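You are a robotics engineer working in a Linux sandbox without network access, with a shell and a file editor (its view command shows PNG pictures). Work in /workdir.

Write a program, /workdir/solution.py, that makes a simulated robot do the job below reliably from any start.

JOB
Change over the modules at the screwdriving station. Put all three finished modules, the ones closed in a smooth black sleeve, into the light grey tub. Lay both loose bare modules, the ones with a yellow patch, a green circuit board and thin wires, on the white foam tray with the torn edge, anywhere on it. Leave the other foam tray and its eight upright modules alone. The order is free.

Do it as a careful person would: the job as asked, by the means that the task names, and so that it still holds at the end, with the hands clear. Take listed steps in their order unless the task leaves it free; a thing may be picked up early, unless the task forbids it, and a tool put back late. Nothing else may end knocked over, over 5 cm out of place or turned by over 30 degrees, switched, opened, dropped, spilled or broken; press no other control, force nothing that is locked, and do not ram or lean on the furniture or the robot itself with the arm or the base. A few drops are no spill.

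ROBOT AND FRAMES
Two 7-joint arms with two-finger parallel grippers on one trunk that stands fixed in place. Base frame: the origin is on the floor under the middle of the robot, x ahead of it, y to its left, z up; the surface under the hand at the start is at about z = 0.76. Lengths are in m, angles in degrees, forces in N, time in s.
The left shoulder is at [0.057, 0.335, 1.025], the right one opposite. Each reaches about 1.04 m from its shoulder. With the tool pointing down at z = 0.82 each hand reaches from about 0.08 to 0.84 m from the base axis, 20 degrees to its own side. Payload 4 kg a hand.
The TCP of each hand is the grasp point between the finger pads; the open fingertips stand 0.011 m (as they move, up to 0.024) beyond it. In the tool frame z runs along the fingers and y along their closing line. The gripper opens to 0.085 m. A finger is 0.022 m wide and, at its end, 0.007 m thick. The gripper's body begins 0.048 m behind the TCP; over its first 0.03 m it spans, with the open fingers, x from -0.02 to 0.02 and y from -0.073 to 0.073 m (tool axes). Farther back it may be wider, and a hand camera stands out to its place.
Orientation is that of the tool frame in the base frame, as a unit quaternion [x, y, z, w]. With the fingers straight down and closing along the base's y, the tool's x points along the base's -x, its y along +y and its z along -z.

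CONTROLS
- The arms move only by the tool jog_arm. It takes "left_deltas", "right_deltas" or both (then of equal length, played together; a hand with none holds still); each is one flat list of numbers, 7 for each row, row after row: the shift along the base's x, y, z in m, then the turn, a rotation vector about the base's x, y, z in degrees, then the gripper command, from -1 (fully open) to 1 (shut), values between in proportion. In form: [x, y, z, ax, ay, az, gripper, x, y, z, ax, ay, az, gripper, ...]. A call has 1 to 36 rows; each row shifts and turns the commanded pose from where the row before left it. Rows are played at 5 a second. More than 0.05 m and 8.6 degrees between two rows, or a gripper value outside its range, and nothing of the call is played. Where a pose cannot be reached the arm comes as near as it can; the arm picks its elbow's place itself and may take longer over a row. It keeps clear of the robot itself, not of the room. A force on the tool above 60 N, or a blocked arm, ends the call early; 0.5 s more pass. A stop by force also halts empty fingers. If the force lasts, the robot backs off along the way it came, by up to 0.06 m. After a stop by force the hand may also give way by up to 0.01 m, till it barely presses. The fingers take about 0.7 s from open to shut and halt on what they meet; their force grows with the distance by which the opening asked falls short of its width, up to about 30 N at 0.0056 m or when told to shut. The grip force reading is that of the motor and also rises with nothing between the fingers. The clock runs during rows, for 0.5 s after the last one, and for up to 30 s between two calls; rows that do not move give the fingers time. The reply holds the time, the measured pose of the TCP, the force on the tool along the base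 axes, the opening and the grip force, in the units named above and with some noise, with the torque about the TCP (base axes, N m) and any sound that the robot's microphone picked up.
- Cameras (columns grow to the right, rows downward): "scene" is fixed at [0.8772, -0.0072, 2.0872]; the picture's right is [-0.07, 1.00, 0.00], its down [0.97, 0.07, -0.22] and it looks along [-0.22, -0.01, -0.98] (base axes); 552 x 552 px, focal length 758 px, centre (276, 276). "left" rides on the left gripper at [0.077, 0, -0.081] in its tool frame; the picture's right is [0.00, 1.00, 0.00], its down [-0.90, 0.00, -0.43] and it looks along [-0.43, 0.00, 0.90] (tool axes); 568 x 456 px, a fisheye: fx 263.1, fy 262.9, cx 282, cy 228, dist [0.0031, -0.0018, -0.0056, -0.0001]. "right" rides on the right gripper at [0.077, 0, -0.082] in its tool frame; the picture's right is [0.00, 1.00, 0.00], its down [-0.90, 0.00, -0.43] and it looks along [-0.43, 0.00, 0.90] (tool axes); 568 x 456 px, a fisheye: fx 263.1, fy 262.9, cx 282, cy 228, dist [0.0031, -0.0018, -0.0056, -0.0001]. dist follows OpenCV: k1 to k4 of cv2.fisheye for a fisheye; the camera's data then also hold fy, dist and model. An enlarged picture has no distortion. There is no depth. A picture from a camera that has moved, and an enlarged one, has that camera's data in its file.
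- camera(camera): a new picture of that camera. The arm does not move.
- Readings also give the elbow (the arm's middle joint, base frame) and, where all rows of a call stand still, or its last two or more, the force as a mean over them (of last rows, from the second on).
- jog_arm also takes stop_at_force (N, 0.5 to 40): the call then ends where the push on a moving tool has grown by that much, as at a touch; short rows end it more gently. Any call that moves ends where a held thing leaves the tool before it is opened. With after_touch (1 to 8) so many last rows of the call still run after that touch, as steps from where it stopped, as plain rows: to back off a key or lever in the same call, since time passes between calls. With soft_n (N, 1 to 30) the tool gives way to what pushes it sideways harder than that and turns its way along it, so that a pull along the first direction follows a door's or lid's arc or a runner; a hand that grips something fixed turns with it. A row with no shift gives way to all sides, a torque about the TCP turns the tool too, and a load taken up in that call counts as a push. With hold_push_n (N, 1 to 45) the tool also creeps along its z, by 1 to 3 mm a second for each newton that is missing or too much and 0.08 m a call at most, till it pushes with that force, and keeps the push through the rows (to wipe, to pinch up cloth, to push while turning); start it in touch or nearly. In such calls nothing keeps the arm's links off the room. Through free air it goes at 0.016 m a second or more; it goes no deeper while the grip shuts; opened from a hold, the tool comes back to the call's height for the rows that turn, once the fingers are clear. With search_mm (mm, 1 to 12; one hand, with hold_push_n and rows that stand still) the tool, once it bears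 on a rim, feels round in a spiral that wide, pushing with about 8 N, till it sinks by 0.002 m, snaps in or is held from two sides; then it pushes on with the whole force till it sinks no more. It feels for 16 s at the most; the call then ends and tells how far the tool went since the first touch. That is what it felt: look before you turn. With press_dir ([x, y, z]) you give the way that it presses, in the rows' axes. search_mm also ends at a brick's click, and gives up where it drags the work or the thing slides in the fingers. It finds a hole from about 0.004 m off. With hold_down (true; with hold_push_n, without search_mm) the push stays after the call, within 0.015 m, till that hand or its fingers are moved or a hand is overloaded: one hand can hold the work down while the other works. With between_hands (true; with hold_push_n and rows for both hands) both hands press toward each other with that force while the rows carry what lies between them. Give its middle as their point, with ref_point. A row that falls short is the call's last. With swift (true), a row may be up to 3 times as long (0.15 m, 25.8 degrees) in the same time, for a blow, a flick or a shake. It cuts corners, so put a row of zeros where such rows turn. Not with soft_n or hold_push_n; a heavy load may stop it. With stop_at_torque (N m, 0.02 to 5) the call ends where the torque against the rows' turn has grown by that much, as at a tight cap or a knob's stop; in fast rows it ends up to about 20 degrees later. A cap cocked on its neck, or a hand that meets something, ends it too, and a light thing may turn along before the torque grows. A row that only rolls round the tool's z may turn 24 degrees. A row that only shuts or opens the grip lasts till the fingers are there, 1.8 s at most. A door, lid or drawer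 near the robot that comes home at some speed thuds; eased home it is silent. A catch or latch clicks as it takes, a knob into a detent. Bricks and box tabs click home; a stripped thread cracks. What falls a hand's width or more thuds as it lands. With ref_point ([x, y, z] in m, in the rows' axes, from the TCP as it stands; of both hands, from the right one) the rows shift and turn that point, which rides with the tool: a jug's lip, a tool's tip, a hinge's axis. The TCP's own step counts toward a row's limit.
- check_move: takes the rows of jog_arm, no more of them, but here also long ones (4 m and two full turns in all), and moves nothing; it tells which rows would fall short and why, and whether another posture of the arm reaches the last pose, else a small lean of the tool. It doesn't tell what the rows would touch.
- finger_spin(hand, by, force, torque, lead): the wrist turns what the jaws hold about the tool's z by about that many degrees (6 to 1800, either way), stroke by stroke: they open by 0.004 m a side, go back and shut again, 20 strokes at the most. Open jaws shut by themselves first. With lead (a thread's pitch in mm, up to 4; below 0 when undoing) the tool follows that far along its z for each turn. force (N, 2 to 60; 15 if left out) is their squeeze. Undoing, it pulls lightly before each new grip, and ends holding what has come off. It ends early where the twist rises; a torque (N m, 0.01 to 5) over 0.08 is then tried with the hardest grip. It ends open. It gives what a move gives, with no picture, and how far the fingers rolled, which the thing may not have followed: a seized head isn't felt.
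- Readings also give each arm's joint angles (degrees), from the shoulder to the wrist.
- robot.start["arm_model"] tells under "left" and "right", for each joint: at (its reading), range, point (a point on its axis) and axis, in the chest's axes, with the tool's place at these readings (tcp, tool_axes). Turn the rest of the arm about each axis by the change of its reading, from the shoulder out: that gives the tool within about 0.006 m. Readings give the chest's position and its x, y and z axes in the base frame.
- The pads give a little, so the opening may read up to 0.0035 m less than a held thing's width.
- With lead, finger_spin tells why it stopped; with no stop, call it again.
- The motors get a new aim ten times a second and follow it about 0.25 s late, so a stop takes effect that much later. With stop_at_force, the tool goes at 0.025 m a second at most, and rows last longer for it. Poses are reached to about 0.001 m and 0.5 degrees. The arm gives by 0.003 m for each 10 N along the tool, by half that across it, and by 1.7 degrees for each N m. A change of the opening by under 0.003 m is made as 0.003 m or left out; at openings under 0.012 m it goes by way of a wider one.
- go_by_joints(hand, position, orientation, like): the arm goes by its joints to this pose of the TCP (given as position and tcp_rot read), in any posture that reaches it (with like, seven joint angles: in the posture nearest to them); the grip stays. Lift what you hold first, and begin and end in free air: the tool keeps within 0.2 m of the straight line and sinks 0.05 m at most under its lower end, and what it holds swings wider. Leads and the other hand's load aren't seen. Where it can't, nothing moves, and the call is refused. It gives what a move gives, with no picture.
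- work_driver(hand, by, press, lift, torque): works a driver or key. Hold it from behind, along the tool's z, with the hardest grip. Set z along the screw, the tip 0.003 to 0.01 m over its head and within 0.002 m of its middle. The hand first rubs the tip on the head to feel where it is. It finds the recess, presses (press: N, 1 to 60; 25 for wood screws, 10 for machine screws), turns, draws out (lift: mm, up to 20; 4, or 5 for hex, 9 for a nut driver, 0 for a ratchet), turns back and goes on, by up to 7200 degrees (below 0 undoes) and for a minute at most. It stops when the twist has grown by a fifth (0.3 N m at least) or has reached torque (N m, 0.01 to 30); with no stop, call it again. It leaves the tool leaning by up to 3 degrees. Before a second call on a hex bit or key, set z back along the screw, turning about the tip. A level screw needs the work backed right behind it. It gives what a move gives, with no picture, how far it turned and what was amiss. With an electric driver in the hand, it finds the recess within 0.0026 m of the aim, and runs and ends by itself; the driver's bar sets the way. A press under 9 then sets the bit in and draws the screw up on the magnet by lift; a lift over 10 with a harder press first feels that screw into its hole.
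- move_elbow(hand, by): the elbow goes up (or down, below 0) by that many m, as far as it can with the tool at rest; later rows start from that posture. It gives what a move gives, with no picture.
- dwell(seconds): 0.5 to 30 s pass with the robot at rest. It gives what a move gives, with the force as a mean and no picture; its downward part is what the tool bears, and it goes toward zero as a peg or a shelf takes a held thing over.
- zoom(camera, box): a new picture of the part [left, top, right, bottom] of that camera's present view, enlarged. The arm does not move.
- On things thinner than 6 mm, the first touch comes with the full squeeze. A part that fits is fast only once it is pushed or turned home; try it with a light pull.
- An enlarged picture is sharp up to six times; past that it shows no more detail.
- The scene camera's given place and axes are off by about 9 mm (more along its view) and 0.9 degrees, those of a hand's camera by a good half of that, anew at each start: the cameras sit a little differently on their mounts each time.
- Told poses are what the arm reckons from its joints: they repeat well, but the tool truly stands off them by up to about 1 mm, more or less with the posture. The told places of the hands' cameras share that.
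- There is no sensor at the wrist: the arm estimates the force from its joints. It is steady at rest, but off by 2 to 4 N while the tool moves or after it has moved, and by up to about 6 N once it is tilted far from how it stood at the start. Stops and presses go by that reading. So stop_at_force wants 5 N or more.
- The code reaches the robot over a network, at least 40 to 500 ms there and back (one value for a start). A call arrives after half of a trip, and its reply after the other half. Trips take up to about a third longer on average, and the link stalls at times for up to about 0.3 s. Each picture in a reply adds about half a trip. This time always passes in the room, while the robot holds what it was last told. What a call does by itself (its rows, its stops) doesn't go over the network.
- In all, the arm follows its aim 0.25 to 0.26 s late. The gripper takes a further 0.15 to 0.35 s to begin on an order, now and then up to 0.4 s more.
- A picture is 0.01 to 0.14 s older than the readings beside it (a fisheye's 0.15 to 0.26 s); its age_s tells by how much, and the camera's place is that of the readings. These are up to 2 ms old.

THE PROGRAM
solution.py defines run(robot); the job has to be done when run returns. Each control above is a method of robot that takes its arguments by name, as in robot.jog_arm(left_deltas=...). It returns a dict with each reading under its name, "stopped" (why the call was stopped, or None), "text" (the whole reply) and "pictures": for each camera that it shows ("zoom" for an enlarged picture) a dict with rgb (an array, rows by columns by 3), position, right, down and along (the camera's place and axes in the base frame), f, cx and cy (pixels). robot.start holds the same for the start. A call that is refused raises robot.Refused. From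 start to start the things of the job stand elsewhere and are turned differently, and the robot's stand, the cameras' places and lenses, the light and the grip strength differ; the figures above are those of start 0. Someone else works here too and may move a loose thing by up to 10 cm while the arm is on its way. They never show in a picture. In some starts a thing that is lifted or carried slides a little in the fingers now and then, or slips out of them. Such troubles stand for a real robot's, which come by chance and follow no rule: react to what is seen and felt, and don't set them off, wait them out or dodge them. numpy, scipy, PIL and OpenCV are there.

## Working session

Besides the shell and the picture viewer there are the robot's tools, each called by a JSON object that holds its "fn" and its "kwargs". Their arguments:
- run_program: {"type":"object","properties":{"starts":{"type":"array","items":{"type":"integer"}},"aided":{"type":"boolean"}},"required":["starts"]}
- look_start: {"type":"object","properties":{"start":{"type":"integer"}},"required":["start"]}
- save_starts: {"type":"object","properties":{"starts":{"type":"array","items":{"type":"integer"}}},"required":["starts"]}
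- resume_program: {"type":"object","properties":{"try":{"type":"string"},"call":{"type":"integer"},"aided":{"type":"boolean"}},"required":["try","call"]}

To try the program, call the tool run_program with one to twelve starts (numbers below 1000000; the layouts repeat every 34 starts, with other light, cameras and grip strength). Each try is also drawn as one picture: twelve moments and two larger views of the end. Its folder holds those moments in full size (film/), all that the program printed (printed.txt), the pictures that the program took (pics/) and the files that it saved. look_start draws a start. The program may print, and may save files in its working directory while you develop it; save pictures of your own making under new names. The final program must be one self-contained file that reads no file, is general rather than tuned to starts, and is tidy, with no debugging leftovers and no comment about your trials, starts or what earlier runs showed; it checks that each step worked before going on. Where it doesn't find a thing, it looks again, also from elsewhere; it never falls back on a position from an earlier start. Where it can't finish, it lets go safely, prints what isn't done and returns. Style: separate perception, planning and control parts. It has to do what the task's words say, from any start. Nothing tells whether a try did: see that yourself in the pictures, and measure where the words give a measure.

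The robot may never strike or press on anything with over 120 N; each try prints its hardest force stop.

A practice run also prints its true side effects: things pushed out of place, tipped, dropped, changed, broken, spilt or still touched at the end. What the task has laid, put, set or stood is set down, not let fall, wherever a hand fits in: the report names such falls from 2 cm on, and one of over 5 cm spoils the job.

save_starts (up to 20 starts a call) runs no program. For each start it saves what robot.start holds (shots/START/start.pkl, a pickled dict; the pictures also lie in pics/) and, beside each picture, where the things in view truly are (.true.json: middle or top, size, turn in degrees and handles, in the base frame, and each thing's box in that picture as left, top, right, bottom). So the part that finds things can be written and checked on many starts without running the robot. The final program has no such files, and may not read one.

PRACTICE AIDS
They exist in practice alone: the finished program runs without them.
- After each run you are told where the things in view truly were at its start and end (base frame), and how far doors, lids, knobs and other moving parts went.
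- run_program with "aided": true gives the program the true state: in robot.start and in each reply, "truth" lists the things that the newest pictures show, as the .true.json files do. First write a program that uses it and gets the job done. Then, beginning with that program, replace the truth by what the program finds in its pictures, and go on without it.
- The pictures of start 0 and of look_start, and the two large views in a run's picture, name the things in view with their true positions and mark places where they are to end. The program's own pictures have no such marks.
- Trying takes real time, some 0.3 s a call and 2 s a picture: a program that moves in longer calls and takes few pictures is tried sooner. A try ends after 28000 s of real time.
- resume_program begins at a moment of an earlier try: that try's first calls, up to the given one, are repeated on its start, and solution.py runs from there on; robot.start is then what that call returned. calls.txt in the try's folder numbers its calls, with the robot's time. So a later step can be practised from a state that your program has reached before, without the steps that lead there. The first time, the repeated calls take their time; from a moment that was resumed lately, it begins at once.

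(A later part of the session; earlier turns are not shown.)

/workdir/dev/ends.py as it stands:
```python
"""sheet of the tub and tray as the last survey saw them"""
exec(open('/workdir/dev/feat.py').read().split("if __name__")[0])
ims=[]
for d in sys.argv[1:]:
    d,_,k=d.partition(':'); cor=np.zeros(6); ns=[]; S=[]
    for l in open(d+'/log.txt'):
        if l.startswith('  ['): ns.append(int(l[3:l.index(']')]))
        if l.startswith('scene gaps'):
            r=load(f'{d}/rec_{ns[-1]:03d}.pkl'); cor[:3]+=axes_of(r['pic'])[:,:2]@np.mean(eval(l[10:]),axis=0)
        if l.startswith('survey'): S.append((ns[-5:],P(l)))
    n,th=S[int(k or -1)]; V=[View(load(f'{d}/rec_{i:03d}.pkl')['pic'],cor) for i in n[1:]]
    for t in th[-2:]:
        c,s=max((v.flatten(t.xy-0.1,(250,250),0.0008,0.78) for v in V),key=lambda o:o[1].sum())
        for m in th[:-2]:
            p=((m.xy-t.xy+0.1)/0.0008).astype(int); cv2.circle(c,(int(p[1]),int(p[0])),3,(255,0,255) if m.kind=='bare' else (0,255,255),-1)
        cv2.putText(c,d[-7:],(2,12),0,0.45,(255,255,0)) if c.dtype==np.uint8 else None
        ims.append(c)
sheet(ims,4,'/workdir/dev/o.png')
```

{"fn": "run_program", "kwargs": {"starts": [44,45,46,47,48,49,50,51], "aided": true}}

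```text
start 44: the program ran to its end; ended at 913 s after 339 calls; force stops 0; side effects: module tipped; picture: runs/019_start44/film.png
truly, at the start (base frame, m): finished module middle [0.85, -0.174, 0.783], turned -93.0 degrees; pass tub middle [0.834, 0.088, 0.777], turned -93.0 degrees; finished module middle [0.917, -0.134, 0.783], turned -93.0 degrees; sleeved module middle [0.712, -0.073, 0.769], turned -17.0 degrees; electronics module middle [0.567, 0.114, 0.769], turned -37.0 degrees; torn foam tray top [0.866, -0.141, 0.774], turned -97.0 degrees; electronics module middle [0.579, -0.038, 0.769], turned -50.0 degrees; screwdriver direction switch middle [0.608, -0.388, 0.8], slid to -0.004 (shut -0.004, open 0.004); screwdriver trigger middle [0.659, -0.355, 0.803], turned to -0.0 degrees (shut 0.0, open 3.0); auto-feed screwdriver middle [0.703, -0.306, 0.782], turned -143.0 degrees; tape strip middle [0.774, 0.018, 0.76], turned -94.0 degrees; clear screw tube middle [0.72, -0.353, 0.823]
truly, at the end (base frame, m): finished module middle [0.816, 0.068, 0.773], turned -91.0 degrees; pass tub middle [0.834, 0.091, 0.777], turned -94.0 degrees; finished module middle [0.854, 0.066, 0.773], turned -94.0 degrees; sleeved module middle [0.841, 0.127, 0.773], turned -6.0 degrees; electronics module middle [0.578, -0.08, 0.769], turned 33.0 degrees; torn foam tray top [0.866, -0.141, 0.774], turned -97.0 degrees; electronics module middle [0.867, -0.11, 0.781], turned -7.0 degrees; screwdriver direction switch middle [0.608, -0.388, 0.8], slid to -0.004 (shut -0.004, open 0.004); screwdriver trigger middle [0.659, -0.355, 0.803], turned to -0.0 degrees (shut 0.0, open 3.0); auto-feed screwdriver middle [0.703, -0.306, 0.782], turned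 -143.0 degrees; clear screw tube middle [0.72, -0.353, 0.823]; screwdriver hose bundle middle [0.73, -0.47, 0.767]
truly, parts that move: screwdriver direction switch slides from -4 (shut) to 4 (open) mm: -4 at the start, -4 to -4 on the way, -4 at the end; screwdriver trigger turns from 0 (shut) to 3 (open) degrees: -0 at the start, -0 to -0 on the way, -0 at the end; separator door turns from 0 (shut) to 110 (open) degrees: 0 at the start, 0 to 0 on the way, 0 at the end; manual feed button slides from 0 (shut) to 2 (open) mm: -0 at the start, -0 to -0 on the way, -0 at the end; change bit button slides from 0 (shut) to 2 (open) mm: -0 at the start, -0 to -0 on the way, -0 at the end
The bare module slipped out of the right hand; looking for it.
The bare module slipped out of the left hand; looking for it.
Not done: 1 bare module(s) not seen on the tray
cpu 376

start 45: the program ran to its end; ended at 367 s after 129 calls; force stops 0; side effects: none; picture: runs/019_start45/film.png
truly, at the start (base frame, m): finished module middle [0.823, -0.301, 0.783], turned -97.0 degrees; pass tub middle [0.824, -0.038, 0.777], turned -97.0 degrees; finished module middle [0.893, -0.265, 0.783], turned -97.0 degrees; sleeved module middle [0.556, -0.176, 0.769], turned -92.0 degrees; electronics module middle [0.729, 0.081, 0.769], turned -90.0 degrees; torn foam tray top [0.841, -0.269, 0.774], turned -100.0 degrees; electronics module middle [0.748, -0.137, 0.769], turned 10.0 degrees; screwdriver direction switch middle [0.568, -0.498, 0.8], slid to -0.004 (shut -0.004, open 0.004); screwdriver trigger middle [0.621, -0.468, 0.803], turned to -0.0 degrees (shut 0.0, open 3.0); clear screw tube middle [0.682, -0.471, 0.823]; auto-feed screwdriver middle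 [0.668, -0.422, 0.782], turned -147.0 degrees; separator door middle [0.799, -0.466, 0.974], turned to 0.0 degrees (shut 0.0, open 110.0); vibration dial middle [0.783, -0.532, 1.068], turned to -0.0 degrees (shut -110.0, open 110.0); feeder power switch middle [0.748, -0.599, 1.075], turned to 24.0 degrees (shut -24.0, open 24.0); screwdriver hose bundle middle [0.684, -0.588, 0.767]; screw feeder middle [0.882, -0.589, 0.91], turned 180.0 degrees
truly, at the end (base frame, m): finished module middle [0.803, -0.058, 0.773], turned -97.0 degrees; pass tub middle [0.824, -0.038, 0.777], turned -97.0 degrees; finished module middle [0.842, -0.063, 0.773], turned -97.0 degrees; sleeved module middle [0.834, -0.001, 0.773], turned -10.0 degrees; electronics module middle [0.835, -0.3, 0.783], turned 170.0 degrees; torn foam tray top [0.841, -0.269, 0.774], turned -100.0 degrees; electronics module middle [0.845, -0.238, 0.781], turned -11.0 degrees; screwdriver direction switch middle [0.568, -0.498, 0.8], slid to -0.004 (shut -0.004, open 0.004); screwdriver trigger middle [0.621, -0.468, 0.803], turned to -0.0 degrees (shut 0.0, open 3.0); auto-feed screwdriver middle [0.668, -0.422, 0.782], turned -147.0 degrees; clear screw tube middle [0.682, -0.471, 0.823]; screwdriver hose bundle middle [0.684, -0.588, 0.767]; separator door middle [0.799, -0.466, 0.974], turned to 0.0 degrees (shut 0.0, open 110.0)
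truly, parts that move: screwdriver direction switch slides from -4 (shut) to 4 (open) mm: -4 at the start, -4 to -4 on the way, -4 at the end; screwdriver trigger turns from 0 (shut) to 3 (open) degrees: -0 at the start, -0 to -0 on the way, -0 at the end; separator door turns from 0 (shut) to 110 (open) degrees: 0 at the start, 0 to 0 on the way, 0 at the end; vibration dial turns from -110 (shut) to 110 (open) degrees: -0 at the start, -0 to -0 on the way, -0 at the end; feeder power switch turns from -24 (shut) to 24 (open) degrees: 24 at the start, 24 to 24 on the way, 24 at the end; manual feed button slides from 0 (shut) to 2 (open) mm: -0 at the start, -0 to -0 on the way, -0 at the end; change bit button slides from 0 (shut) to 2 (open) mm: -0 at the start, -0 to -0 on the way, -0 at the end
Done: three modules in the tub, two on the tray.
cpu 151

start 46: the program ran to its end; ended at 386 s after 123 calls; force stops 0; side effects: none; picture: runs/019_start46/film.png
truly, at the start (base frame, m): finished module middle [0.75, -0.244, 0.783], turned -94.0 degrees; pass tub middle [0.739, 0.018, 0.777], turned -94.0 degrees; finished module middle [0.818, -0.205, 0.783], turned -94.0 degrees; sleeved module middle [0.487, -0.178, 0.769], turned -169.0 degrees; electronics module middle [0.568, -0.048, 0.769], turned -137.0 degrees; torn foam tray top [0.766, -0.211, 0.774], turned -98.0 degrees; electronics module middle [0.601, -0.141, 0.769], turned 158.0 degrees; vibration dial middle [0.721, -0.477, 1.068], turned to -0.0 degrees (shut -110.0, open 110.0); feeder power switch middle [0.69, -0.545, 1.075], turned to 24.0 degrees (shut -24.0, open 24.0); separator door middle [0.734, -0.41, 0.974], turned to 0.0 degrees (shut 0.0, open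 110.0); screwdriver direction switch middle [0.504, -0.453, 0.8], slid to -0.004 (shut -0.004, open 0.004); screwdriver trigger middle [0.556, -0.421, 0.803], turned to -0.0 degrees (shut 0.0, open 3.0); clear screw tube middle [0.617, -0.421, 0.823]; auto-feed screwdriver middle [0.601, -0.373, 0.782], turned -144.0 degrees; screwdriver hose bundle middle [0.625, -0.537, 0.767]; screw feeder middle [0.823, -0.53, 0.91], turned -177.0 degrees
truly, at the end (base frame, m): finished module middle [0.719, 0.0, 0.773], turned -94.0 degrees; pass tub middle [0.737, 0.022, 0.777], turned -96.0 degrees; finished module middle [0.757, -0.003, 0.773], turned -95.0 degrees; sleeved module middle [0.741, 0.059, 0.773], turned 171.0 degrees; electronics module middle [0.763, -0.241, 0.783], turned 173.0 degrees; torn foam tray top [0.767, -0.211, 0.774], turned -98.0 degrees; electronics module middle [0.769, -0.181, 0.783], turned 173.0 degrees; screwdriver direction switch middle [0.504, -0.453, 0.8], slid to -0.004 (shut -0.004, open 0.004); screwdriver trigger middle [0.556, -0.421, 0.803], turned to -0.0 degrees (shut 0.0, open 3.0); clear screw tube middle [0.617, -0.421, 0.823]; auto-feed screwdriver middle [0.601, -0.373, 0.782], turned -144.0 degrees; screwdriver hose bundle middle [0.625, -0.537, 0.767]; vibration dial middle [0.721, -0.477, 1.068], turned to -0.0 degrees (shut -110.0, open 110.0); separator door middle [0.734, -0.41, 0.974], turned to 0.0 degrees (shut 0.0, open 110.0); module holder middle [0.695, 0.523, 0.775], turned -91.0 degrees
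truly, parts that move: vibration dial turns from -110 (shut) to 110 (open) degrees: -0 at the start, -0 to -0 on the way, -0 at the end; feeder power switch turns from -24 (shut) to 24 (open) degrees: 24 at the start, 24 to 24 on the way, 24 at the end; separator door turns from 0 (shut) to 110 (open) degrees: 0 at the start, 0 to 0 on the way, 0 at the end; screwdriver direction switch slides from -4 (shut) to 4 (open) mm: -4 at the start, -4 to -4 on the way, -4 at the end; screwdriver trigger turns from 0 (shut) to 3 (open) degrees: -0 at the start, -0 to -0 on the way, -0 at the end; manual feed button slides from 0 (shut) to 2 (open) mm: -0 at the start, -0 to -0 on the way, -0 at the end; change bit button slides from 0 (shut) to 2 (open) mm: -0 at the start, -0 to -0 on the way, -0 at the end
Done: three modules in the tub, two on the tray.
cpu 152

start 47: the program ran to its end; ended at 409 s after 135 calls; force stops 0; side effects: none; picture: runs/019_start47/film.png
truly, at the start (base frame, m): finished module middle [0.743, -0.256, 0.783], turned -96.0 degrees; pass tub middle [0.738, 0.007, 0.777], turned -96.0 degrees; finished module middle [0.811, -0.218, 0.783], turned -96.0 degrees; sleeved module middle [0.625, -0.203, 0.769], turned 166.0 degrees; electronics module middle [0.514, 0.121, 0.769], turned -178.0 degrees; torn foam tray top [0.76, -0.223, 0.774], turned -99.0 degrees; electronics module middle [0.512, -0.111, 0.769], turned 101.0 degrees; separator door middle [0.722, -0.421, 0.974], turned to 0.0 degrees (shut 0.0, open 110.0); screwdriver trigger middle [0.544, -0.428, 0.803], turned to -0.0 degrees (shut 0.0, open 3.0); clear screw tube middle [0.605, -0.429, 0.823]; screwdriver direction switch middle [0.491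, -0.459, 0.8], slid to -0.004 (shut -0.004, open 0.004); auto-feed screwdriver middle [0.59, -0.381, 0.782], turned -146.0 degrees; vibration dial middle [0.707, -0.488, 1.068], turned to -0.0 degrees (shut -110.0, open 110.0); feeder power switch middle [0.674, -0.555, 1.075], turned to 24.0 degrees (shut -24.0, open 24.0); torn foam tray middle [0.754, -0.224, 0.767], turned -99.0 degrees; tape strip middle [0.675, -0.06, 0.76], turned -96.0 degrees
truly, at the end (base frame, m): finished module middle [0.717, -0.012, 0.773], turned -94.0 degrees; pass tub middle [0.738, 0.009, 0.777], turned -97.0 degrees; finished module middle [0.757, -0.016, 0.773], turned -96.0 degrees; sleeved module middle [0.74, 0.046, 0.773], turned 171.0 degrees; electronics module middle [0.756, -0.254, 0.783], turned 171.0 degrees; torn foam tray top [0.76, -0.224, 0.774], turned -99.0 degrees; electronics module middle [0.761, -0.194, 0.783], turned 174.0 degrees; screwdriver direction switch middle [0.491, -0.459, 0.8], slid to -0.004 (shut -0.004, open 0.004); screwdriver trigger middle [0.544, -0.428, 0.803], turned to -0.0 degrees (shut 0.0, open 3.0); clear screw tube middle [0.605, -0.429, 0.823]; auto-feed screwdriver middle [0.59, -0.381, 0.782], turned -146.0 degrees; vibration dial middle [0.707, -0.488, 1.068], turned to -0.0 degrees (shut -110.0, open 110.0); screwdriver hose bundle middle [0.609, -0.546, 0.767]; separator door middle [0.722, -0.421, 0.974], turned to 0.0 degrees (shut 0.0, open 110.0); module holder middle [0.708, 0.512, 0.775], turned -93.0 degrees
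truly, parts that move: separator door turns from 0 (shut) to 110 (open) degrees: 0 at the start, 0 to 0 on the way, 0 at the end; screwdriver trigger turns from 0 (shut) to 3 (open) degrees: -0 at the start, -0 to -0 on the way, -0 at the end; screwdriver direction switch slides from -4 (shut) to 4 (open) mm: -4 at the start, -4 to -4 on the way, -4 at the end; vibration dial turns from -110 (shut) to 110 (open) degrees: -0 at the start, -0 to -0 on the way, -0 at the end; feeder power switch turns from -24 (shut) to 24 (open) degrees: 24 at the start, 24 to 24 on the way, 24 at the end; manual feed button slides from 0 (shut) to 2 (open) mm: -0 at the start, -0 to -0 on the way, -0 at the end; change bit button slides from 0 (shut) to 2 (open) mm: -0 at the start, -0 to -0 on the way, -0 at the end
Done: three modules in the tub, two on the tray.
cpu 175

start 48: the program ran to its end; ended at 406 s after 129 calls; force stops 0; side effects: none; picture: runs/019_start48/film.png
truly, at the start (base frame, m): finished module middle [0.842, -0.184, 0.783], turned -89.0 degrees; pass tub middle [0.807, 0.076, 0.777], turned -89.0 degrees; finished module middle [0.906, -0.139, 0.783], turned -89.0 degrees; sleeved module middle [0.535, -0.102, 0.769], turned 179.0 degrees; electronics module middle [0.493, -0.033, 0.769], turned 173.0 degrees; torn foam tray top [0.855, -0.15, 0.774], turned -92.0 degrees; electronics module middle [0.616, -0.044, 0.769], turned 107.0 degrees; screwdriver direction switch middle [0.616, -0.415, 0.8], slid to -0.004 (shut -0.004, open 0.004); screwdriver trigger middle [0.665, -0.378, 0.803], turned to -0.0 degrees (shut 0.0, open 3.0); clear screw tube middle [0.726, -0.372, 0.823]; auto-feed screwdriver middle [0.705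, -0.326, 0.782], turned -139.0 degrees; vibration dial middle [0.833, -0.419, 1.068], turned to -0.0 degrees (shut -110.0, open 110.0); separator door middle [0.841, -0.351, 0.974], turned to 0.0 degrees (shut 0.0, open 110.0)
truly, at the end (base frame, m): finished module middle [0.788, 0.057, 0.773], turned -89.0 degrees; pass tub middle [0.807, 0.078, 0.777], turned -90.0 degrees; finished module middle [0.827, 0.056, 0.773], turned -90.0 degrees; sleeved module middle [0.804, 0.114, 0.773], turned 178.0 degrees; electronics module middle [0.854, -0.181, 0.783], turned 178.0 degrees; torn foam tray top [0.856, -0.15, 0.774], turned -92.0 degrees; electronics module middle [0.856, -0.12, 0.783], turned -3.0 degrees; screwdriver direction switch middle [0.616, -0.415, 0.8], slid to -0.004 (shut -0.004, open 0.004); screwdriver trigger middle [0.665, -0.378, 0.803], turned to -0.0 degrees (shut 0.0, open 3.0); auto-feed screwdriver middle [0.705, -0.326, 0.782], turned -139.0 degrees; clear screw tube middle [0.726, -0.372, 0.823]
truly, parts that move: screwdriver direction switch slides from -4 (shut) to 4 (open) mm: -4 at the start, -4 to -4 on the way, -4 at the end; screwdriver trigger turns from 0 (shut) to 3 (open) degrees: -0 at the start, -0 to -0 on the way, -0 at the end; vibration dial turns from -110 (shut) to 110 (open) degrees: -0 at the start, -0 to -0 on the way, -0 at the end; separator door turns from 0 (shut) to 110 (open) degrees: 0 at the start, 0 to 0 on the way, 0 at the end; manual feed button slides from 0 (shut) to 2 (open) mm: -0 at the start, -0 to -0 on the way, -0 at the end; change bit button slides from 0 (shut) to 2 (open) mm: -0 at the start, -0 to -0 on the way, -0 at the end
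Done: three modules in the tub, two on the tray.
cpu 156

start 49: the program ran to its end; ended at 393 s after 124 calls; force stops 0; side effects: none; picture: runs/019_start49/film.png
truly, at the start (base frame, m): finished module middle [0.83, -0.124, 0.783], turned -88.0 degrees; pass tub middle [0.788, 0.135, 0.777], turned -88.0 degrees; finished module middle [0.892, -0.078, 0.783], turned -88.0 degrees; sleeved module middle [0.596, -0.07, 0.769], turned -72.0 degrees; electronics module middle [0.524, 0.016, 0.769], turned -176.0 degrees; torn foam tray top [0.842, -0.09, 0.774], turned -91.0 degrees; electronics module middle [0.704, -0.039, 0.769], turned -155.0 degrees; screwdriver direction switch middle [0.609, -0.361, 0.8], slid to -0.004 (shut -0.004, open 0.004); screwdriver trigger middle [0.657, -0.322, 0.803], turned to -0.0 degrees (shut 0.0, open 3.0); clear screw tube middle [0.718, -0.315, 0.823]; auto-feed screwdriver middle [0.696, -0.27, 0.782], turned -138.0 degrees; separator door middle [0.832, -0.291, 0.974], turned to 0.0 degrees (shut 0.0, open 110.0); screwdriver hose bundle middle [0.739, -0.43, 0.767]; tape strip middle [0.735, 0.06, 0.76], turned -88.0 degrees
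truly, at the end (base frame, m): finished module middle [0.772, 0.111, 0.773], turned -87.0 degrees; pass tub middle [0.788, 0.135, 0.777], turned -88.0 degrees; finished module middle [0.81, 0.114, 0.773], turned -88.0 degrees; sleeved module middle [0.791, 0.174, 0.773], turned -1.0 degrees; electronics module middle [0.843, -0.061, 0.783], turned 179.0 degrees; torn foam tray top [0.842, -0.09, 0.774], turned -91.0 degrees; electronics module middle [0.84, -0.12, 0.783], turned 179.0 degrees; screwdriver direction switch middle [0.609, -0.361, 0.8], slid to -0.004 (shut -0.004, open 0.004); screwdriver trigger middle [0.657, -0.322, 0.803], turned to -0.0 degrees (shut 0.0, open 3.0); auto-feed screwdriver middle [0.696, -0.27, 0.782], turned -138.0 degrees; clear screw tube middle [0.718, -0.315, 0.823]; screwdriver hose bundle middle [0.739, -0.43, 0.767]
truly, parts that move: screwdriver direction switch slides from -4 (shut) to 4 (open) mm: -4 at the start, -4 to -4 on the way, -4 at the end; screwdriver trigger turns from 0 (shut) to 3 (open) degrees: -0 at the start, -0 to -0 on the way, -0 at the end; separator door turns from 0 (shut) to 110 (open) degrees: 0 at the start, 0 to 0 on the way, 0 at the end; manual feed button slides from 0 (shut) to 2 (open) mm: -0 at the start, -0 to -0 on the way, -0 at the end; change bit button slides from 0 (shut) to 2 (open) mm: -0 at the start, -0 to -0 on the way, -0 at the end
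Done: three modules in the tub, two on the tray.
cpu 140

start 50: the program ran to its end; ended at 361 s after 124 calls; force stops 0; side effects: none; picture: runs/019_start50/film.png
truly, at the start (base frame, m): finished module middle [0.82, -0.176, 0.783], turned -93.0 degrees; pass tub middle [0.803, 0.086, 0.777], turned -93.0 degrees; finished module middle [0.887, -0.135, 0.783], turned -93.0 degrees; sleeved module middle [0.622, -0.145, 0.769], turned -63.0 degrees; electronics module middle [0.534, 0.027, 0.769], turned 44.0 degrees; torn foam tray top [0.836, -0.142, 0.774], turned -96.0 degrees; electronics module middle [0.684, -0.062, 0.769], turned 176.0 degrees; screwdriver trigger middle [0.63, -0.357, 0.803], turned to -0.0 degrees (shut 0.0, open 3.0); screwdriver direction switch middle [0.579, -0.391, 0.8], slid to -0.004 (shut -0.004, open 0.004); clear screw tube middle [0.691, -0.355, 0.823]; auto-feed screwdriver middle [0.674, -0.308, 0.782], turned -143.0 degrees; separator door middle [0.808, -0.342, 0.974], turned to 0.0 degrees (shut 0.0, open 110.0); vibration dial middle [0.796, -0.409, 1.068], turned to -0.0 degrees (shut -110.0, open 110.0); screwdriver hose bundle middle [0.702, -0.472, 0.767]; tape strip middle [0.743, 0.017, 0.76], turned -93.0 degrees; counter reset button middle [0.835, -0.468, 1.062], slid to -0.0 (shut 0.0, open 0.002)
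truly, at the end (base frame, m): finished module middle [0.782, 0.064, 0.773], turned -93.0 degrees; pass tub middle [0.803, 0.087, 0.777], turned -93.0 degrees; finished module middle [0.822, 0.064, 0.773], turned -93.0 degrees; sleeved module middle [0.81, 0.125, 0.773], turned -7.0 degrees; electronics module middle [0.834, -0.11, 0.781], turned -5.0 degrees; torn foam tray top [0.836, -0.142, 0.774], turned -96.0 degrees; electronics module middle [0.832, -0.172, 0.783], turned 174.0 degrees; screwdriver direction switch middle [0.579, -0.391, 0.8], slid to -0.004 (shut -0.004, open 0.004); screwdriver trigger middle [0.63, -0.357, 0.803], turned to -0.0 degrees (shut 0.0, open 3.0); clear screw tube middle [0.691, -0.355, 0.823]; auto-feed screwdriver middle [0.674, -0.308, 0.782], turned -143.0 degrees; screwdriver hose bundle middle [0.702, -0.472, 0.767]
truly, parts that move: screwdriver trigger turns from 0 (shut) to 3 (open) degrees: -0 at the start, -0 to -0 on the way, -0 at the end; screwdriver direction switch slides from -4 (shut) to 4 (open) mm: -4 at the start, -4 to -4 on the way, -4 at the end; separator door turns from 0 (shut) to 110 (open) degrees: 0 at the start, 0 to 0 on the way, 0 at the end; vibration dial turns from -110 (shut) to 110 (open) degrees: -0 at the start, -0 to -0 on the way, -0 at the end; counter reset button slides from 0 (shut) to 2 (open) mm: -0 at the start, -0 to -0 on the way, -0 at the end; manual feed button slides from 0 (shut) to 2 (open) mm: -0 at the start, -0 to -0 on the way, -0 at the end; change bit button slides from 0 (shut) to 2 (open) mm: -0 at the start, -0 to -0 on the way, -0 at the end
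Done: three modules in the tub, two on the tray.
cpu 139

start 51: the program ran to its end; ended at 368 s after 123 calls; force stops 0; side effects: none; picture: runs/019_start51/film.png
truly, at the start (base frame, m): finished module middle [0.771, -0.156, 0.783], turned -93.0 degrees; pass tub middle [0.753, 0.106, 0.777], turned -93.0 degrees; finished module middle [0.837, -0.115, 0.783], turned -93.0 degrees; sleeved module middle [0.638, -0.059, 0.769], turned 30.0 degrees; electronics module middle [0.595, 0.068, 0.769], turned 160.0 degrees; torn foam tray top [0.786, -0.123, 0.774], turned -96.0 degrees; electronics module middle [0.428, 0.027, 0.769], turned 145.0 degrees; screwdriver trigger middle [0.581, -0.338, 0.803], turned to -0.0 degrees (shut 0.0, open 3.0); screwdriver direction switch middle [0.53, -0.371, 0.8], slid to -0.004 (shut -0.004, open 0.004); separator door middle [0.758, -0.322, 0.974], turned to 0.0 degrees (shut 0.0, open 110.0); vibration dial middle [0.746, -0.389, 1.068], turned to -0.0 degrees (shut -110.0, open 110.0); clear screw tube middle [0.642, -0.336, 0.823]; auto-feed screwdriver middle [0.624, -0.288, 0.782], turned -143.0 degrees; tape strip middle [0.693, 0.036, 0.76], turned -93.0 degrees
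truly, at the end (base frame, m): finished module middle [0.734, 0.084, 0.773], turned -93.0 degrees; pass tub middle [0.753, 0.106, 0.777], turned -93.0 degrees; finished module middle [0.773, 0.082, 0.773], turned -93.0 degrees; sleeved module middle [0.76, 0.145, 0.773], turned -4.0 degrees; electronics module middle [0.791, -0.092, 0.783], turned 174.0 degrees; torn foam tray top [0.786, -0.123, 0.774], turned -96.0 degrees; electronics module middle [0.78, -0.154, 0.783], turned 174.0 degrees; screwdriver direction switch middle [0.53, -0.371, 0.8], slid to -0.004 (shut -0.004, open 0.004); screwdriver trigger middle [0.581, -0.338, 0.803], turned to -0.0 degrees (shut 0.0, open 3.0); clear screw tube middle [0.642, -0.336, 0.823]; auto-feed screwdriver middle [0.624, -0.288, 0.782], turned -143.0 degrees; screwdriver hose bundle middle [0.652, -0.452, 0.767]; separator door middle [0.758, -0.322, 0.974], turned to 0.0 degrees (shut 0.0, open 110.0)
truly, parts that move: screwdriver trigger turns from 0 (shut) to 3 (open) degrees: -0 at the start, -0 to -0 on the way, -0 at the end; screwdriver direction switch slides from -4 (shut) to 4 (open) mm: -4 at the start, -4 to -4 on the way, -4 at the end; separator door turns from 0 (shut) to 110 (open) degrees: 0 at the start, 0 to 0 on the way, 0 at the end; vibration dial turns from -110 (shut) to 110 (open) degrees: -0 at the start, -0 to -0 on the way, -0 at the end; counter reset button slides from 0 (shut) to 2 (open) mm: -0 at the start, -0 to -0 on the way, -0 at the end; manual feed button slides from 0 (shut) to 2 (open) mm: -0 at the start, -0 to -0 on the way, -0 at the end; change bit button slides from 0 (shut) to 2 (open) mm: -0 at the start, -0 to -0 on the way, -0 at the end
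Done: three modules in the tub, two on the tray.
cpu 143
```

```bash
cd /workdir && cat > dev/brief.py <<'E'
import sys,re
for d in sys.argv[1:]:
    L=open(d+'/log.txt').read().splitlines(); mv=[l for l in L if l.startswith('move')]
    S=[re.findall(r'(sleeved|bare|tub|tray)\([^)]*L([\d.]+)\)',l) for l in L if l.startswith('survey')]
    low={k:min(float(v) for s in S for kk,v in s if kk==k) for k in('sleeved','bare','tub','tray')}
    ap=[]
    for i,l in enumerate(L):
        if l.startswith('move'):
            m=re.match(r'move (\w+)\(([-\d.]+),([-\d.]+)',l); f=next((x for x in L[i:] if x.startswith('found')),'')
            c=[float(q[3]) for q in re.findall(r'(\w+)\(([-\d.]+),([-\d.]+),[^)]*L([\d.]+)\)',f) if q[0]==m[1] and abs(float(q[1])-float(m[2]))<.02 and abs(float(q[2])-float(m[3]))<.02]
            ap.append(max(c,default=0))
    odd=[l[:70] for l in L if l.startswith(('PICK','search','DROP')) or l.startswith('lumps') and l!='lumps []' or l.startswith('   stopped') and 'as much as' not in l]
    print(d[5:],'moves',len(mv),'counts',{len(s) for s in S},'low',list(low.values()),'close',ap,'touch',[round(1000*float(l.split()[1]),1) for l in L if l.startswith('touch')],'spot',[round(float(l.split()[-3]),1) for l in L if l.startswith('spot')],odd)
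E
python dev/brief.py runs/019_start*
```

```text
019_start44 moves 16 counts {7} low [0.37, 0.23, 0.61, 0.55] close [0.72, 0.38, 0.62, 0.42, 0.51, 0.41, 0.42, 0.4, 0.42, 0.46, 0.38, 0.36, 0, 0, 0.37, 0.35] touch [-0.0, 0.5, 0.2, -0.9, 0.5, 0.8, 0.3, 0.5, -0.4, 0.2] spot [0.2, 0.4, 1.0, 0.1, 0.0, 0.0, 0.0, 0.0, 0.1, 0.1, 0.1] ['   stopped: stopped in row 6 (right hand): the held thing left the too', '   stopped: stopped in row 5 (left hand): the held thing left the tool']
019_start45 moves 5 counts {7} low [0.42, 0.29, 0.74, 0.63] close [0.73, 0.51, 0.6, 0.45, 0.4] touch [0.0, 3.5, 0.4, 0.3, -0.1] spot [0.3, 0.2, 0.3, 0.1, 0.0] []
019_start46 moves 5 counts {7} low [0.41, 0.31, 0.74, 0.64] close [0.74, 0.54, 0.61, 0.46, 0.54] touch [1.2, 1.4, 1.0, 0.9, 1.0] spot [0.3, 0.3, 0.3, 0.0, 0.1] []
019_start47 moves 6 counts {7} low [0.33, 0.36, 0.75, 0.66] close [0.75, 0.59, 0.66, 0, 0.44, 0.5] touch [-0.4, 1.7, 1.1, 3.0, 7.2] spot [0.2, 0.2, 0.3, 0.0, 0.2] []
019_start48 moves 6 counts {7} low [0.48, 0.28, 0.75, 0.62] close [0, 0.81, 0.44, 0.63, 0.47, 0.53] touch [0.2, 0.4, 0.6, -0.4, 0.3] spot [0.2, 0.2, 0.6, 0.0, 0.1] []
019_start49 moves 5 counts {7} low [0.49, 0.26, 0.75, 0.64] close [0.74, 0.41, 0.6, 0.51, 0.45] touch [2.6, 5.3, 0.7, 0.3, 0.9] spot [0.2, 0.3, 0.4, 0.0, 0.1] []
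019_start50 moves 5 counts {7} low [0.28, 0.33, 0.65, 0.65] close [0.71, 0.44, 0.63, 0.51, 0.54] touch [0.4, 0.9, 1.1, 0.8, 1.8] spot [0.2, 0.3, 0.5, 0.1, 0.1] []
019_start51 moves 5 counts {7} low [0.48, 0.26, 0.63, 0.58] close [0.66, 0.52, 0.64, 0.42, 0.53] touch [1.0, 0.5, 0.5, 0.1, 0.5] spot [0.7, 0.3, 0.3, 0.2, 0.1] []
```

```bash
cd /workdir && python dev/summ.py -v runs/019_start44 | cut -c1-300; grep -n "^survey\|^move\|TRUTH" runs/019_start44/log.txt | sed -E 's/(sleeved|tub|tray)\([^)]*\),? ?//g' | sed -n '18,60p' | cut -c1-200
```

```text
== runs/019_start44
SU[sl.70 sl.49 sl.37 ba.49 ba.41] | 
  sleeved 0.707,-0.075,-16 left l24 h-16 layout 0.2 t 37.3 | grip 0.0352 0.0354 | held0.50 | spot layout 0.1701 slid 0.0004 | touch -0.0 True | SU[sl.55 sl.49 sl.38 ba.49 ba.42] | 
  sleeved 0.919,-0.132,-92 right l45 h-2 layout 1.9 t 105.2 | grip 0.0387 0.039 | held0.53 | spot layout 0.4155 slid 0.0002 | touch 0.0005 True | SU[sl.62 sl.56 sl.49 ba.49 ba.42] | 
  sleeved 0.851,-0.173,-92 right l33 h-2 layout 2.5 t 162.4 | grip 0.0387 0.039 | held0.63 | spot layout 1.0254 slid 0.0 | touch 0.0002 True | SU[sl.66 sl.60 sl.55 ba.49 ba.42] | 
  bare 0.561,-0.025,-49 left l45 h-49 tray 0.8 t 220.6 | grip 0.0348 0.0354 | held0.56 | spot tray 0.1234 slid -0.0003 | touch -0.0009 False | SU[sl.65 sl.60 sl.55 ba.42 ba.35] | 
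  bare 0.546,0.124,-36 right l21 h-36 tray 1.2 t 277.6 | grip 0.0352 0.0354 |    stopped: stopped in row 6 (right hand): the held thing left the tool; the commanded pose is now the measured one t 314.3 | SU[sl.65 sl.60 sl.55 ba.35 ba.35] | 
  bare 0.557,0.169,-32 left l24 h-32 turning 3.8 t 323.2 | grip 0.0352 0.0354 | held0.47 | spot bench 0.0009 slid 0.0008 | touch 0.0005 True | SU[sl.66 sl.60 sl.56 ba.35 ba.34] | 
  bare 0.617,-0.020,-29 left l24 h-29 turning 3.7 t 389.4 | grip 0.0352 0.0354 | held0.46 | spot bench 0.0009 slid 0.0001 | touch 0.0008 True | SU[sl.66 sl.60 sl.55 ba.35 ba.32] | 
  bare 0.617,-0.020,-29 left l24 h-29 turning 3.7 t 453.3 | grip 0.0352 0.0354 | held0.47 | spot bench 0.0009 slid 0.0006 | touch 0.0003 True | SU[sl.66 sl.60 sl.55 ba.35 ba.33] | 
  bare 0.616,-0.021,-29 left l24 h-29 turning 3.7 t 517.8 | grip 0.0352 0.0354 | held0.48 | spot bench 0.0009 slid -0.0003 |    stopped: stopped in row 5 (left hand): the held thing left the tool; the commanded pose is now the measured one t 564.4 | SU[sl.65 sl.60 sl.55 ba.35 ba.33] | 
  bare 0.619,-0.025,-33 right l21 h-33 tray 0.9 t 569.5 | grip 0.0352 0.0354 | held0.25 | spot tray 0.1333 slid 0.0 | touch 0.0005 True | SU[sl.65 sl.60 sl.55 ba.35 ba.25] | 
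  bare 0.840,-0.173,-6 right l21 h-6 tray 1.1 t 625.0 | grip 0.0352 0.0354 | held0.27 | spot tray 0.1233 slid 0.0 | touch -0.0004 False | SU[sl.66 sl.61 sl.55 ba.35 ba.25] | 
  bare 0.839,-0.173,-7 right l21 h-7 tray 1.3 t 677.8 | grip 0.0352 0.0354 | held0.26 | spot tray 0.123 slid 0.0 | touch 0.0002 True | SU[sl.66 sl.60 sl.55 ba.35 ba.23] | 
  bare 0.838,-0.173,-7 right l-21 h23 righting 3.5 t 730.2 | grip 0.04 0.0354 | SU[sl.65 sl.61 sl.55 ba.40 ba.35] | 
  bare 0.635,-0.082,52 right l-21 h52 righting 1.7 t 775.8 | grip 0.0352 0.0354 | SU[sl.66 sl.60 sl.55 ba.39 ba.35] | 
  bare 0.550,-0.097,22 right l-21 h22 righting 1.5 t 819.2 | grip 0.0352 0.0354 | SU[sl.65 sl.60 sl.55 ba.37 ba.35] | 
  bare 0.559,-0.097,33 right l-21 h33 righting 1.5 t 862.4 | grip 0.0352 0.0354 | SU[sl.65 sl.61 sl.55 ba.35 ba.35]
37:  [15] scene TRUTH [bare(0.5506,0.1263,-37.0,z0.760,L0.00), bare(0.5649,-0.0211,-50.0,z0.760,L0.00)]
39:  [16] scene TRUTH [bare(0.5506,0.1263,-37.0,z0.760,L0.00), bare(0.5649,-0.0211,-50.0,z0.760,L0.00)]
42:survey [bare(0.5615,-0.0248,-49.2,z0.760,L0.49), bare(0.5458,0.1244,-35.5,z0.760,L0.42)] 
43:move right lean 45 heading -2 layout 1.9 t 105.2
44:  [17] right TRUTH [bare(0.5506,0.1263,-37.0,z0.760,L0.00), bare(0.5649,-0.0211,-50.0,z0.760,L0.00)]
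47:  [18] right TRUTH [bare(0.5506,0.1263,-37.0,z0.760,L0.00), bare(0.5649,-0.0211,-50.0,z0.760,L0.00)]
53:  [19] scene TRUTH [bare(0.5506,0.1263,-37.0,z0.760,L0.00), bare(0.5649,-0.0211,-50.0,z0.760,L0.00)]
54:  [20] scene TRUTH [bare(0.5506,0.1263,-37.0,z0.760,L0.00), bare(0.5649,-0.0211,-50.0,z0.760,L0.00)]
56:  [21] scene TRUTH [bare(0.5506,0.1263,-37.0,z0.760,L0.00), bare(0.5649,-0.0211,-50.0,z0.760,L0.00)]
58:  [22] scene TRUTH [bare(0.5506,0.1263,-37.0,z0.760,L0.00), bare(0.5649,-0.0211,-50.0,z0.760,L0.00)]
60:  [23] scene TRUTH [bare(0.5506,0.1263,-37.0,z0.760,L0.00), bare(0.5649,-0.0211,-50.0,z0.760,L0.00)]
63:survey [bare(0.5615,-0.0249,-49.3,z0.760,L0.49), bare(0.5459,0.1244,-35.5,z0.760,L0.42)] 
64:move right lean 33 heading -2 layout 2.5 t 162.4
65:  [24] right TRUTH [bare(0.5506,0.1263,-37.0,z0.760,L0.00), bare(0.5649,-0.0211,-50.0,z0.760,L0.00)]
68:  [25] right TRUTH [bare(0.5506,0.1263,-37.0,z0.760,L0.00), bare(0.5649,-0.0211,-50.0,z0.760,L0.00)]
74:  [26] scene TRUTH [bare(0.5506,0.1263,-37.0,z0.760,L0.00), bare(0.5649,-0.0211,-50.0,z0.760,L0.00)]
75:  [27] scene TRUTH [bare(0.5506,0.1263,-37.0,z0.760,L0.00), bare(0.5649,-0.0211,-50.0,z0.760,L0.00)]
77:  [28] scene TRUTH [bare(0.5506,0.1263,-37.0,z0.760,L0.00), bare(0.5649,-0.0211,-50.0,z0.760,L0.00)]
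79:  [29] scene TRUTH [bare(0.5506,0.1263,-37.0,z0.760,L0.00), bare(0.5649,-0.0211,-50.0,z0.760,L0.00)]
81:  [30] scene TRUTH [bare(0.5506,0.1263,-37.0,z0.760,L0.00), bare(0.5649,-0.0211,-50.0,z0.760,L0.00)]
84:survey [bare(0.5615,-0.0249,-49.4,z0.760,L0.49), bare(0.5459,0.1244,-35.8,z0.760,L0.42)] 
85:move bare(0.5615,-0.0249,-49.4,z0.760,L0.49) left lean 45 heading -49 tray 0.8 t 220.6
86:  [31] left TRUTH [bare(0.5506,0.1263,-37.0,z0.760,L0.00), bare(0.5649,-0.0211,-50.0,z0.760,L0.00)]
89:  [32] left TRUTH [bare(0.5506,0.1263,-37.0,z0.760,L0.00), bare(0.7861,-0.1047,-6.0,z0.806,L0.00)]
94:  [33] scene TRUTH [bare(0.5506,0.1263,-37.0,z0.760,L0.00), bare(0.8452,-0.1073,-7.0,z0.767,L7.00)]
95:  [34] scene TRUTH [bare(0.5506,0.1263,-37.0,z0.760,L0.00), bare(0.8452,-0.1073,-7.0,z0.767,L7.00)]
97:  [35] scene TRUTH [bare(0.5506,0.1263,-37.0,z0.760,L0.00), bare(0.8452,-0.1073,-7.0,z0.767,L7.00)]
99:  [36] scene TRUTH [bare(0.5506,0.1263,-37.0,z0.760,L0.00), bare(0.8452,-0.1073,-7.0,z0.767,L7.00)]
101:  [37] scene TRUTH [bare(0.5506,0.1263,-37.0,z0.760,L0.00), bare(0.8452,-0.1073,-7.0,z0.767,L7.00)]
104:survey [bare(0.5459,0.1245,-36.0,z0.760,L0.42), bare(0.8469,-0.1094,-7.3,z0.774,L0.35)] 
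105:move bare(0.5459,0.1245,-36.0,z0.760,L0.42) right lean 21 heading -36 tray 1.2 t 277.6
106:  [38] right TRUTH [bare(0.5506,0.1263,-37.0,z0.760,L0.00), bare(0.8452,-0.1073,-7.0,z0.767,L7.00)]
110:  [39] scene TRUTH [bare(0.5616,0.1719,-32.0,z0.760,L180.00), bare(0.8452,-0.1073,-7.0,z0.767,L7.00)]
111:  [40] scene TRUTH [bare(0.5616,0.1719,-32.0,z0.760,L180.00), bare(0.8452,-0.1073,-7.0,z0.767,L7.00)]
113:  [41] scene TRUTH [bare(0.5616,0.1719,-32.0,z0.760,L180.00), bare(0.8452,-0.1073,-7.0,z0.767,L7.00)]
115:  [42] scene TRUTH [bare(0.5616,0.1719,-32.0,z0.760,L180.00), bare(0.8452,-0.1073,-7.0,z0.767,L7.00)]
117:  [43] scene TRUTH [bare(0.5616,0.1719,-32.0,z0.760,L180.00), bare(0.8452,-0.1073,-7.0,z0.767,L7.00)]
120:survey [bare(0.5568,0.1690,-32.3,z0.760,L0.35)^, bare(0.8469,-0.1094,-7.2,z0.774,L0.35)] 
121:move bare(0.5568,0.1690,-32.3,z0.760,L0.35)^ left lean 24 heading -32 turning 3.8 t 323.2
122:  [44] left TRUTH [bare(0.5616,0.1719,-32.0,z0.760,L180.00), bare(0.8452,-0.1073,-7.0,z0.767,L7.00)]
125:  [45] left TRUTH [bare(0.5671,0.0139,-29.0,z0.805,L180.00), bare(0.8452,-0.1073,-7.0,z0.767,L7.00)]
131:  [46] scene TRUTH [bare(0.6201,-0.0161,-29.0,z0.760,L180.00), bare(0.8452,-0.1073,-7.0,z0.767,L7.00)]
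132:  [47] scene TRUTH [bare(0.6201,-0.0161,-29.0,z0.760,L180.00), bare(0.8452,-0.1073,-7.0,z0.767,L7.00)]
```

```bash
cd /workdir && python dev/ends.py runs/019_start44:5 runs/019_start44:6 runs/019_start44:7 runs/019_start44:8
```

```text
(no output)
```

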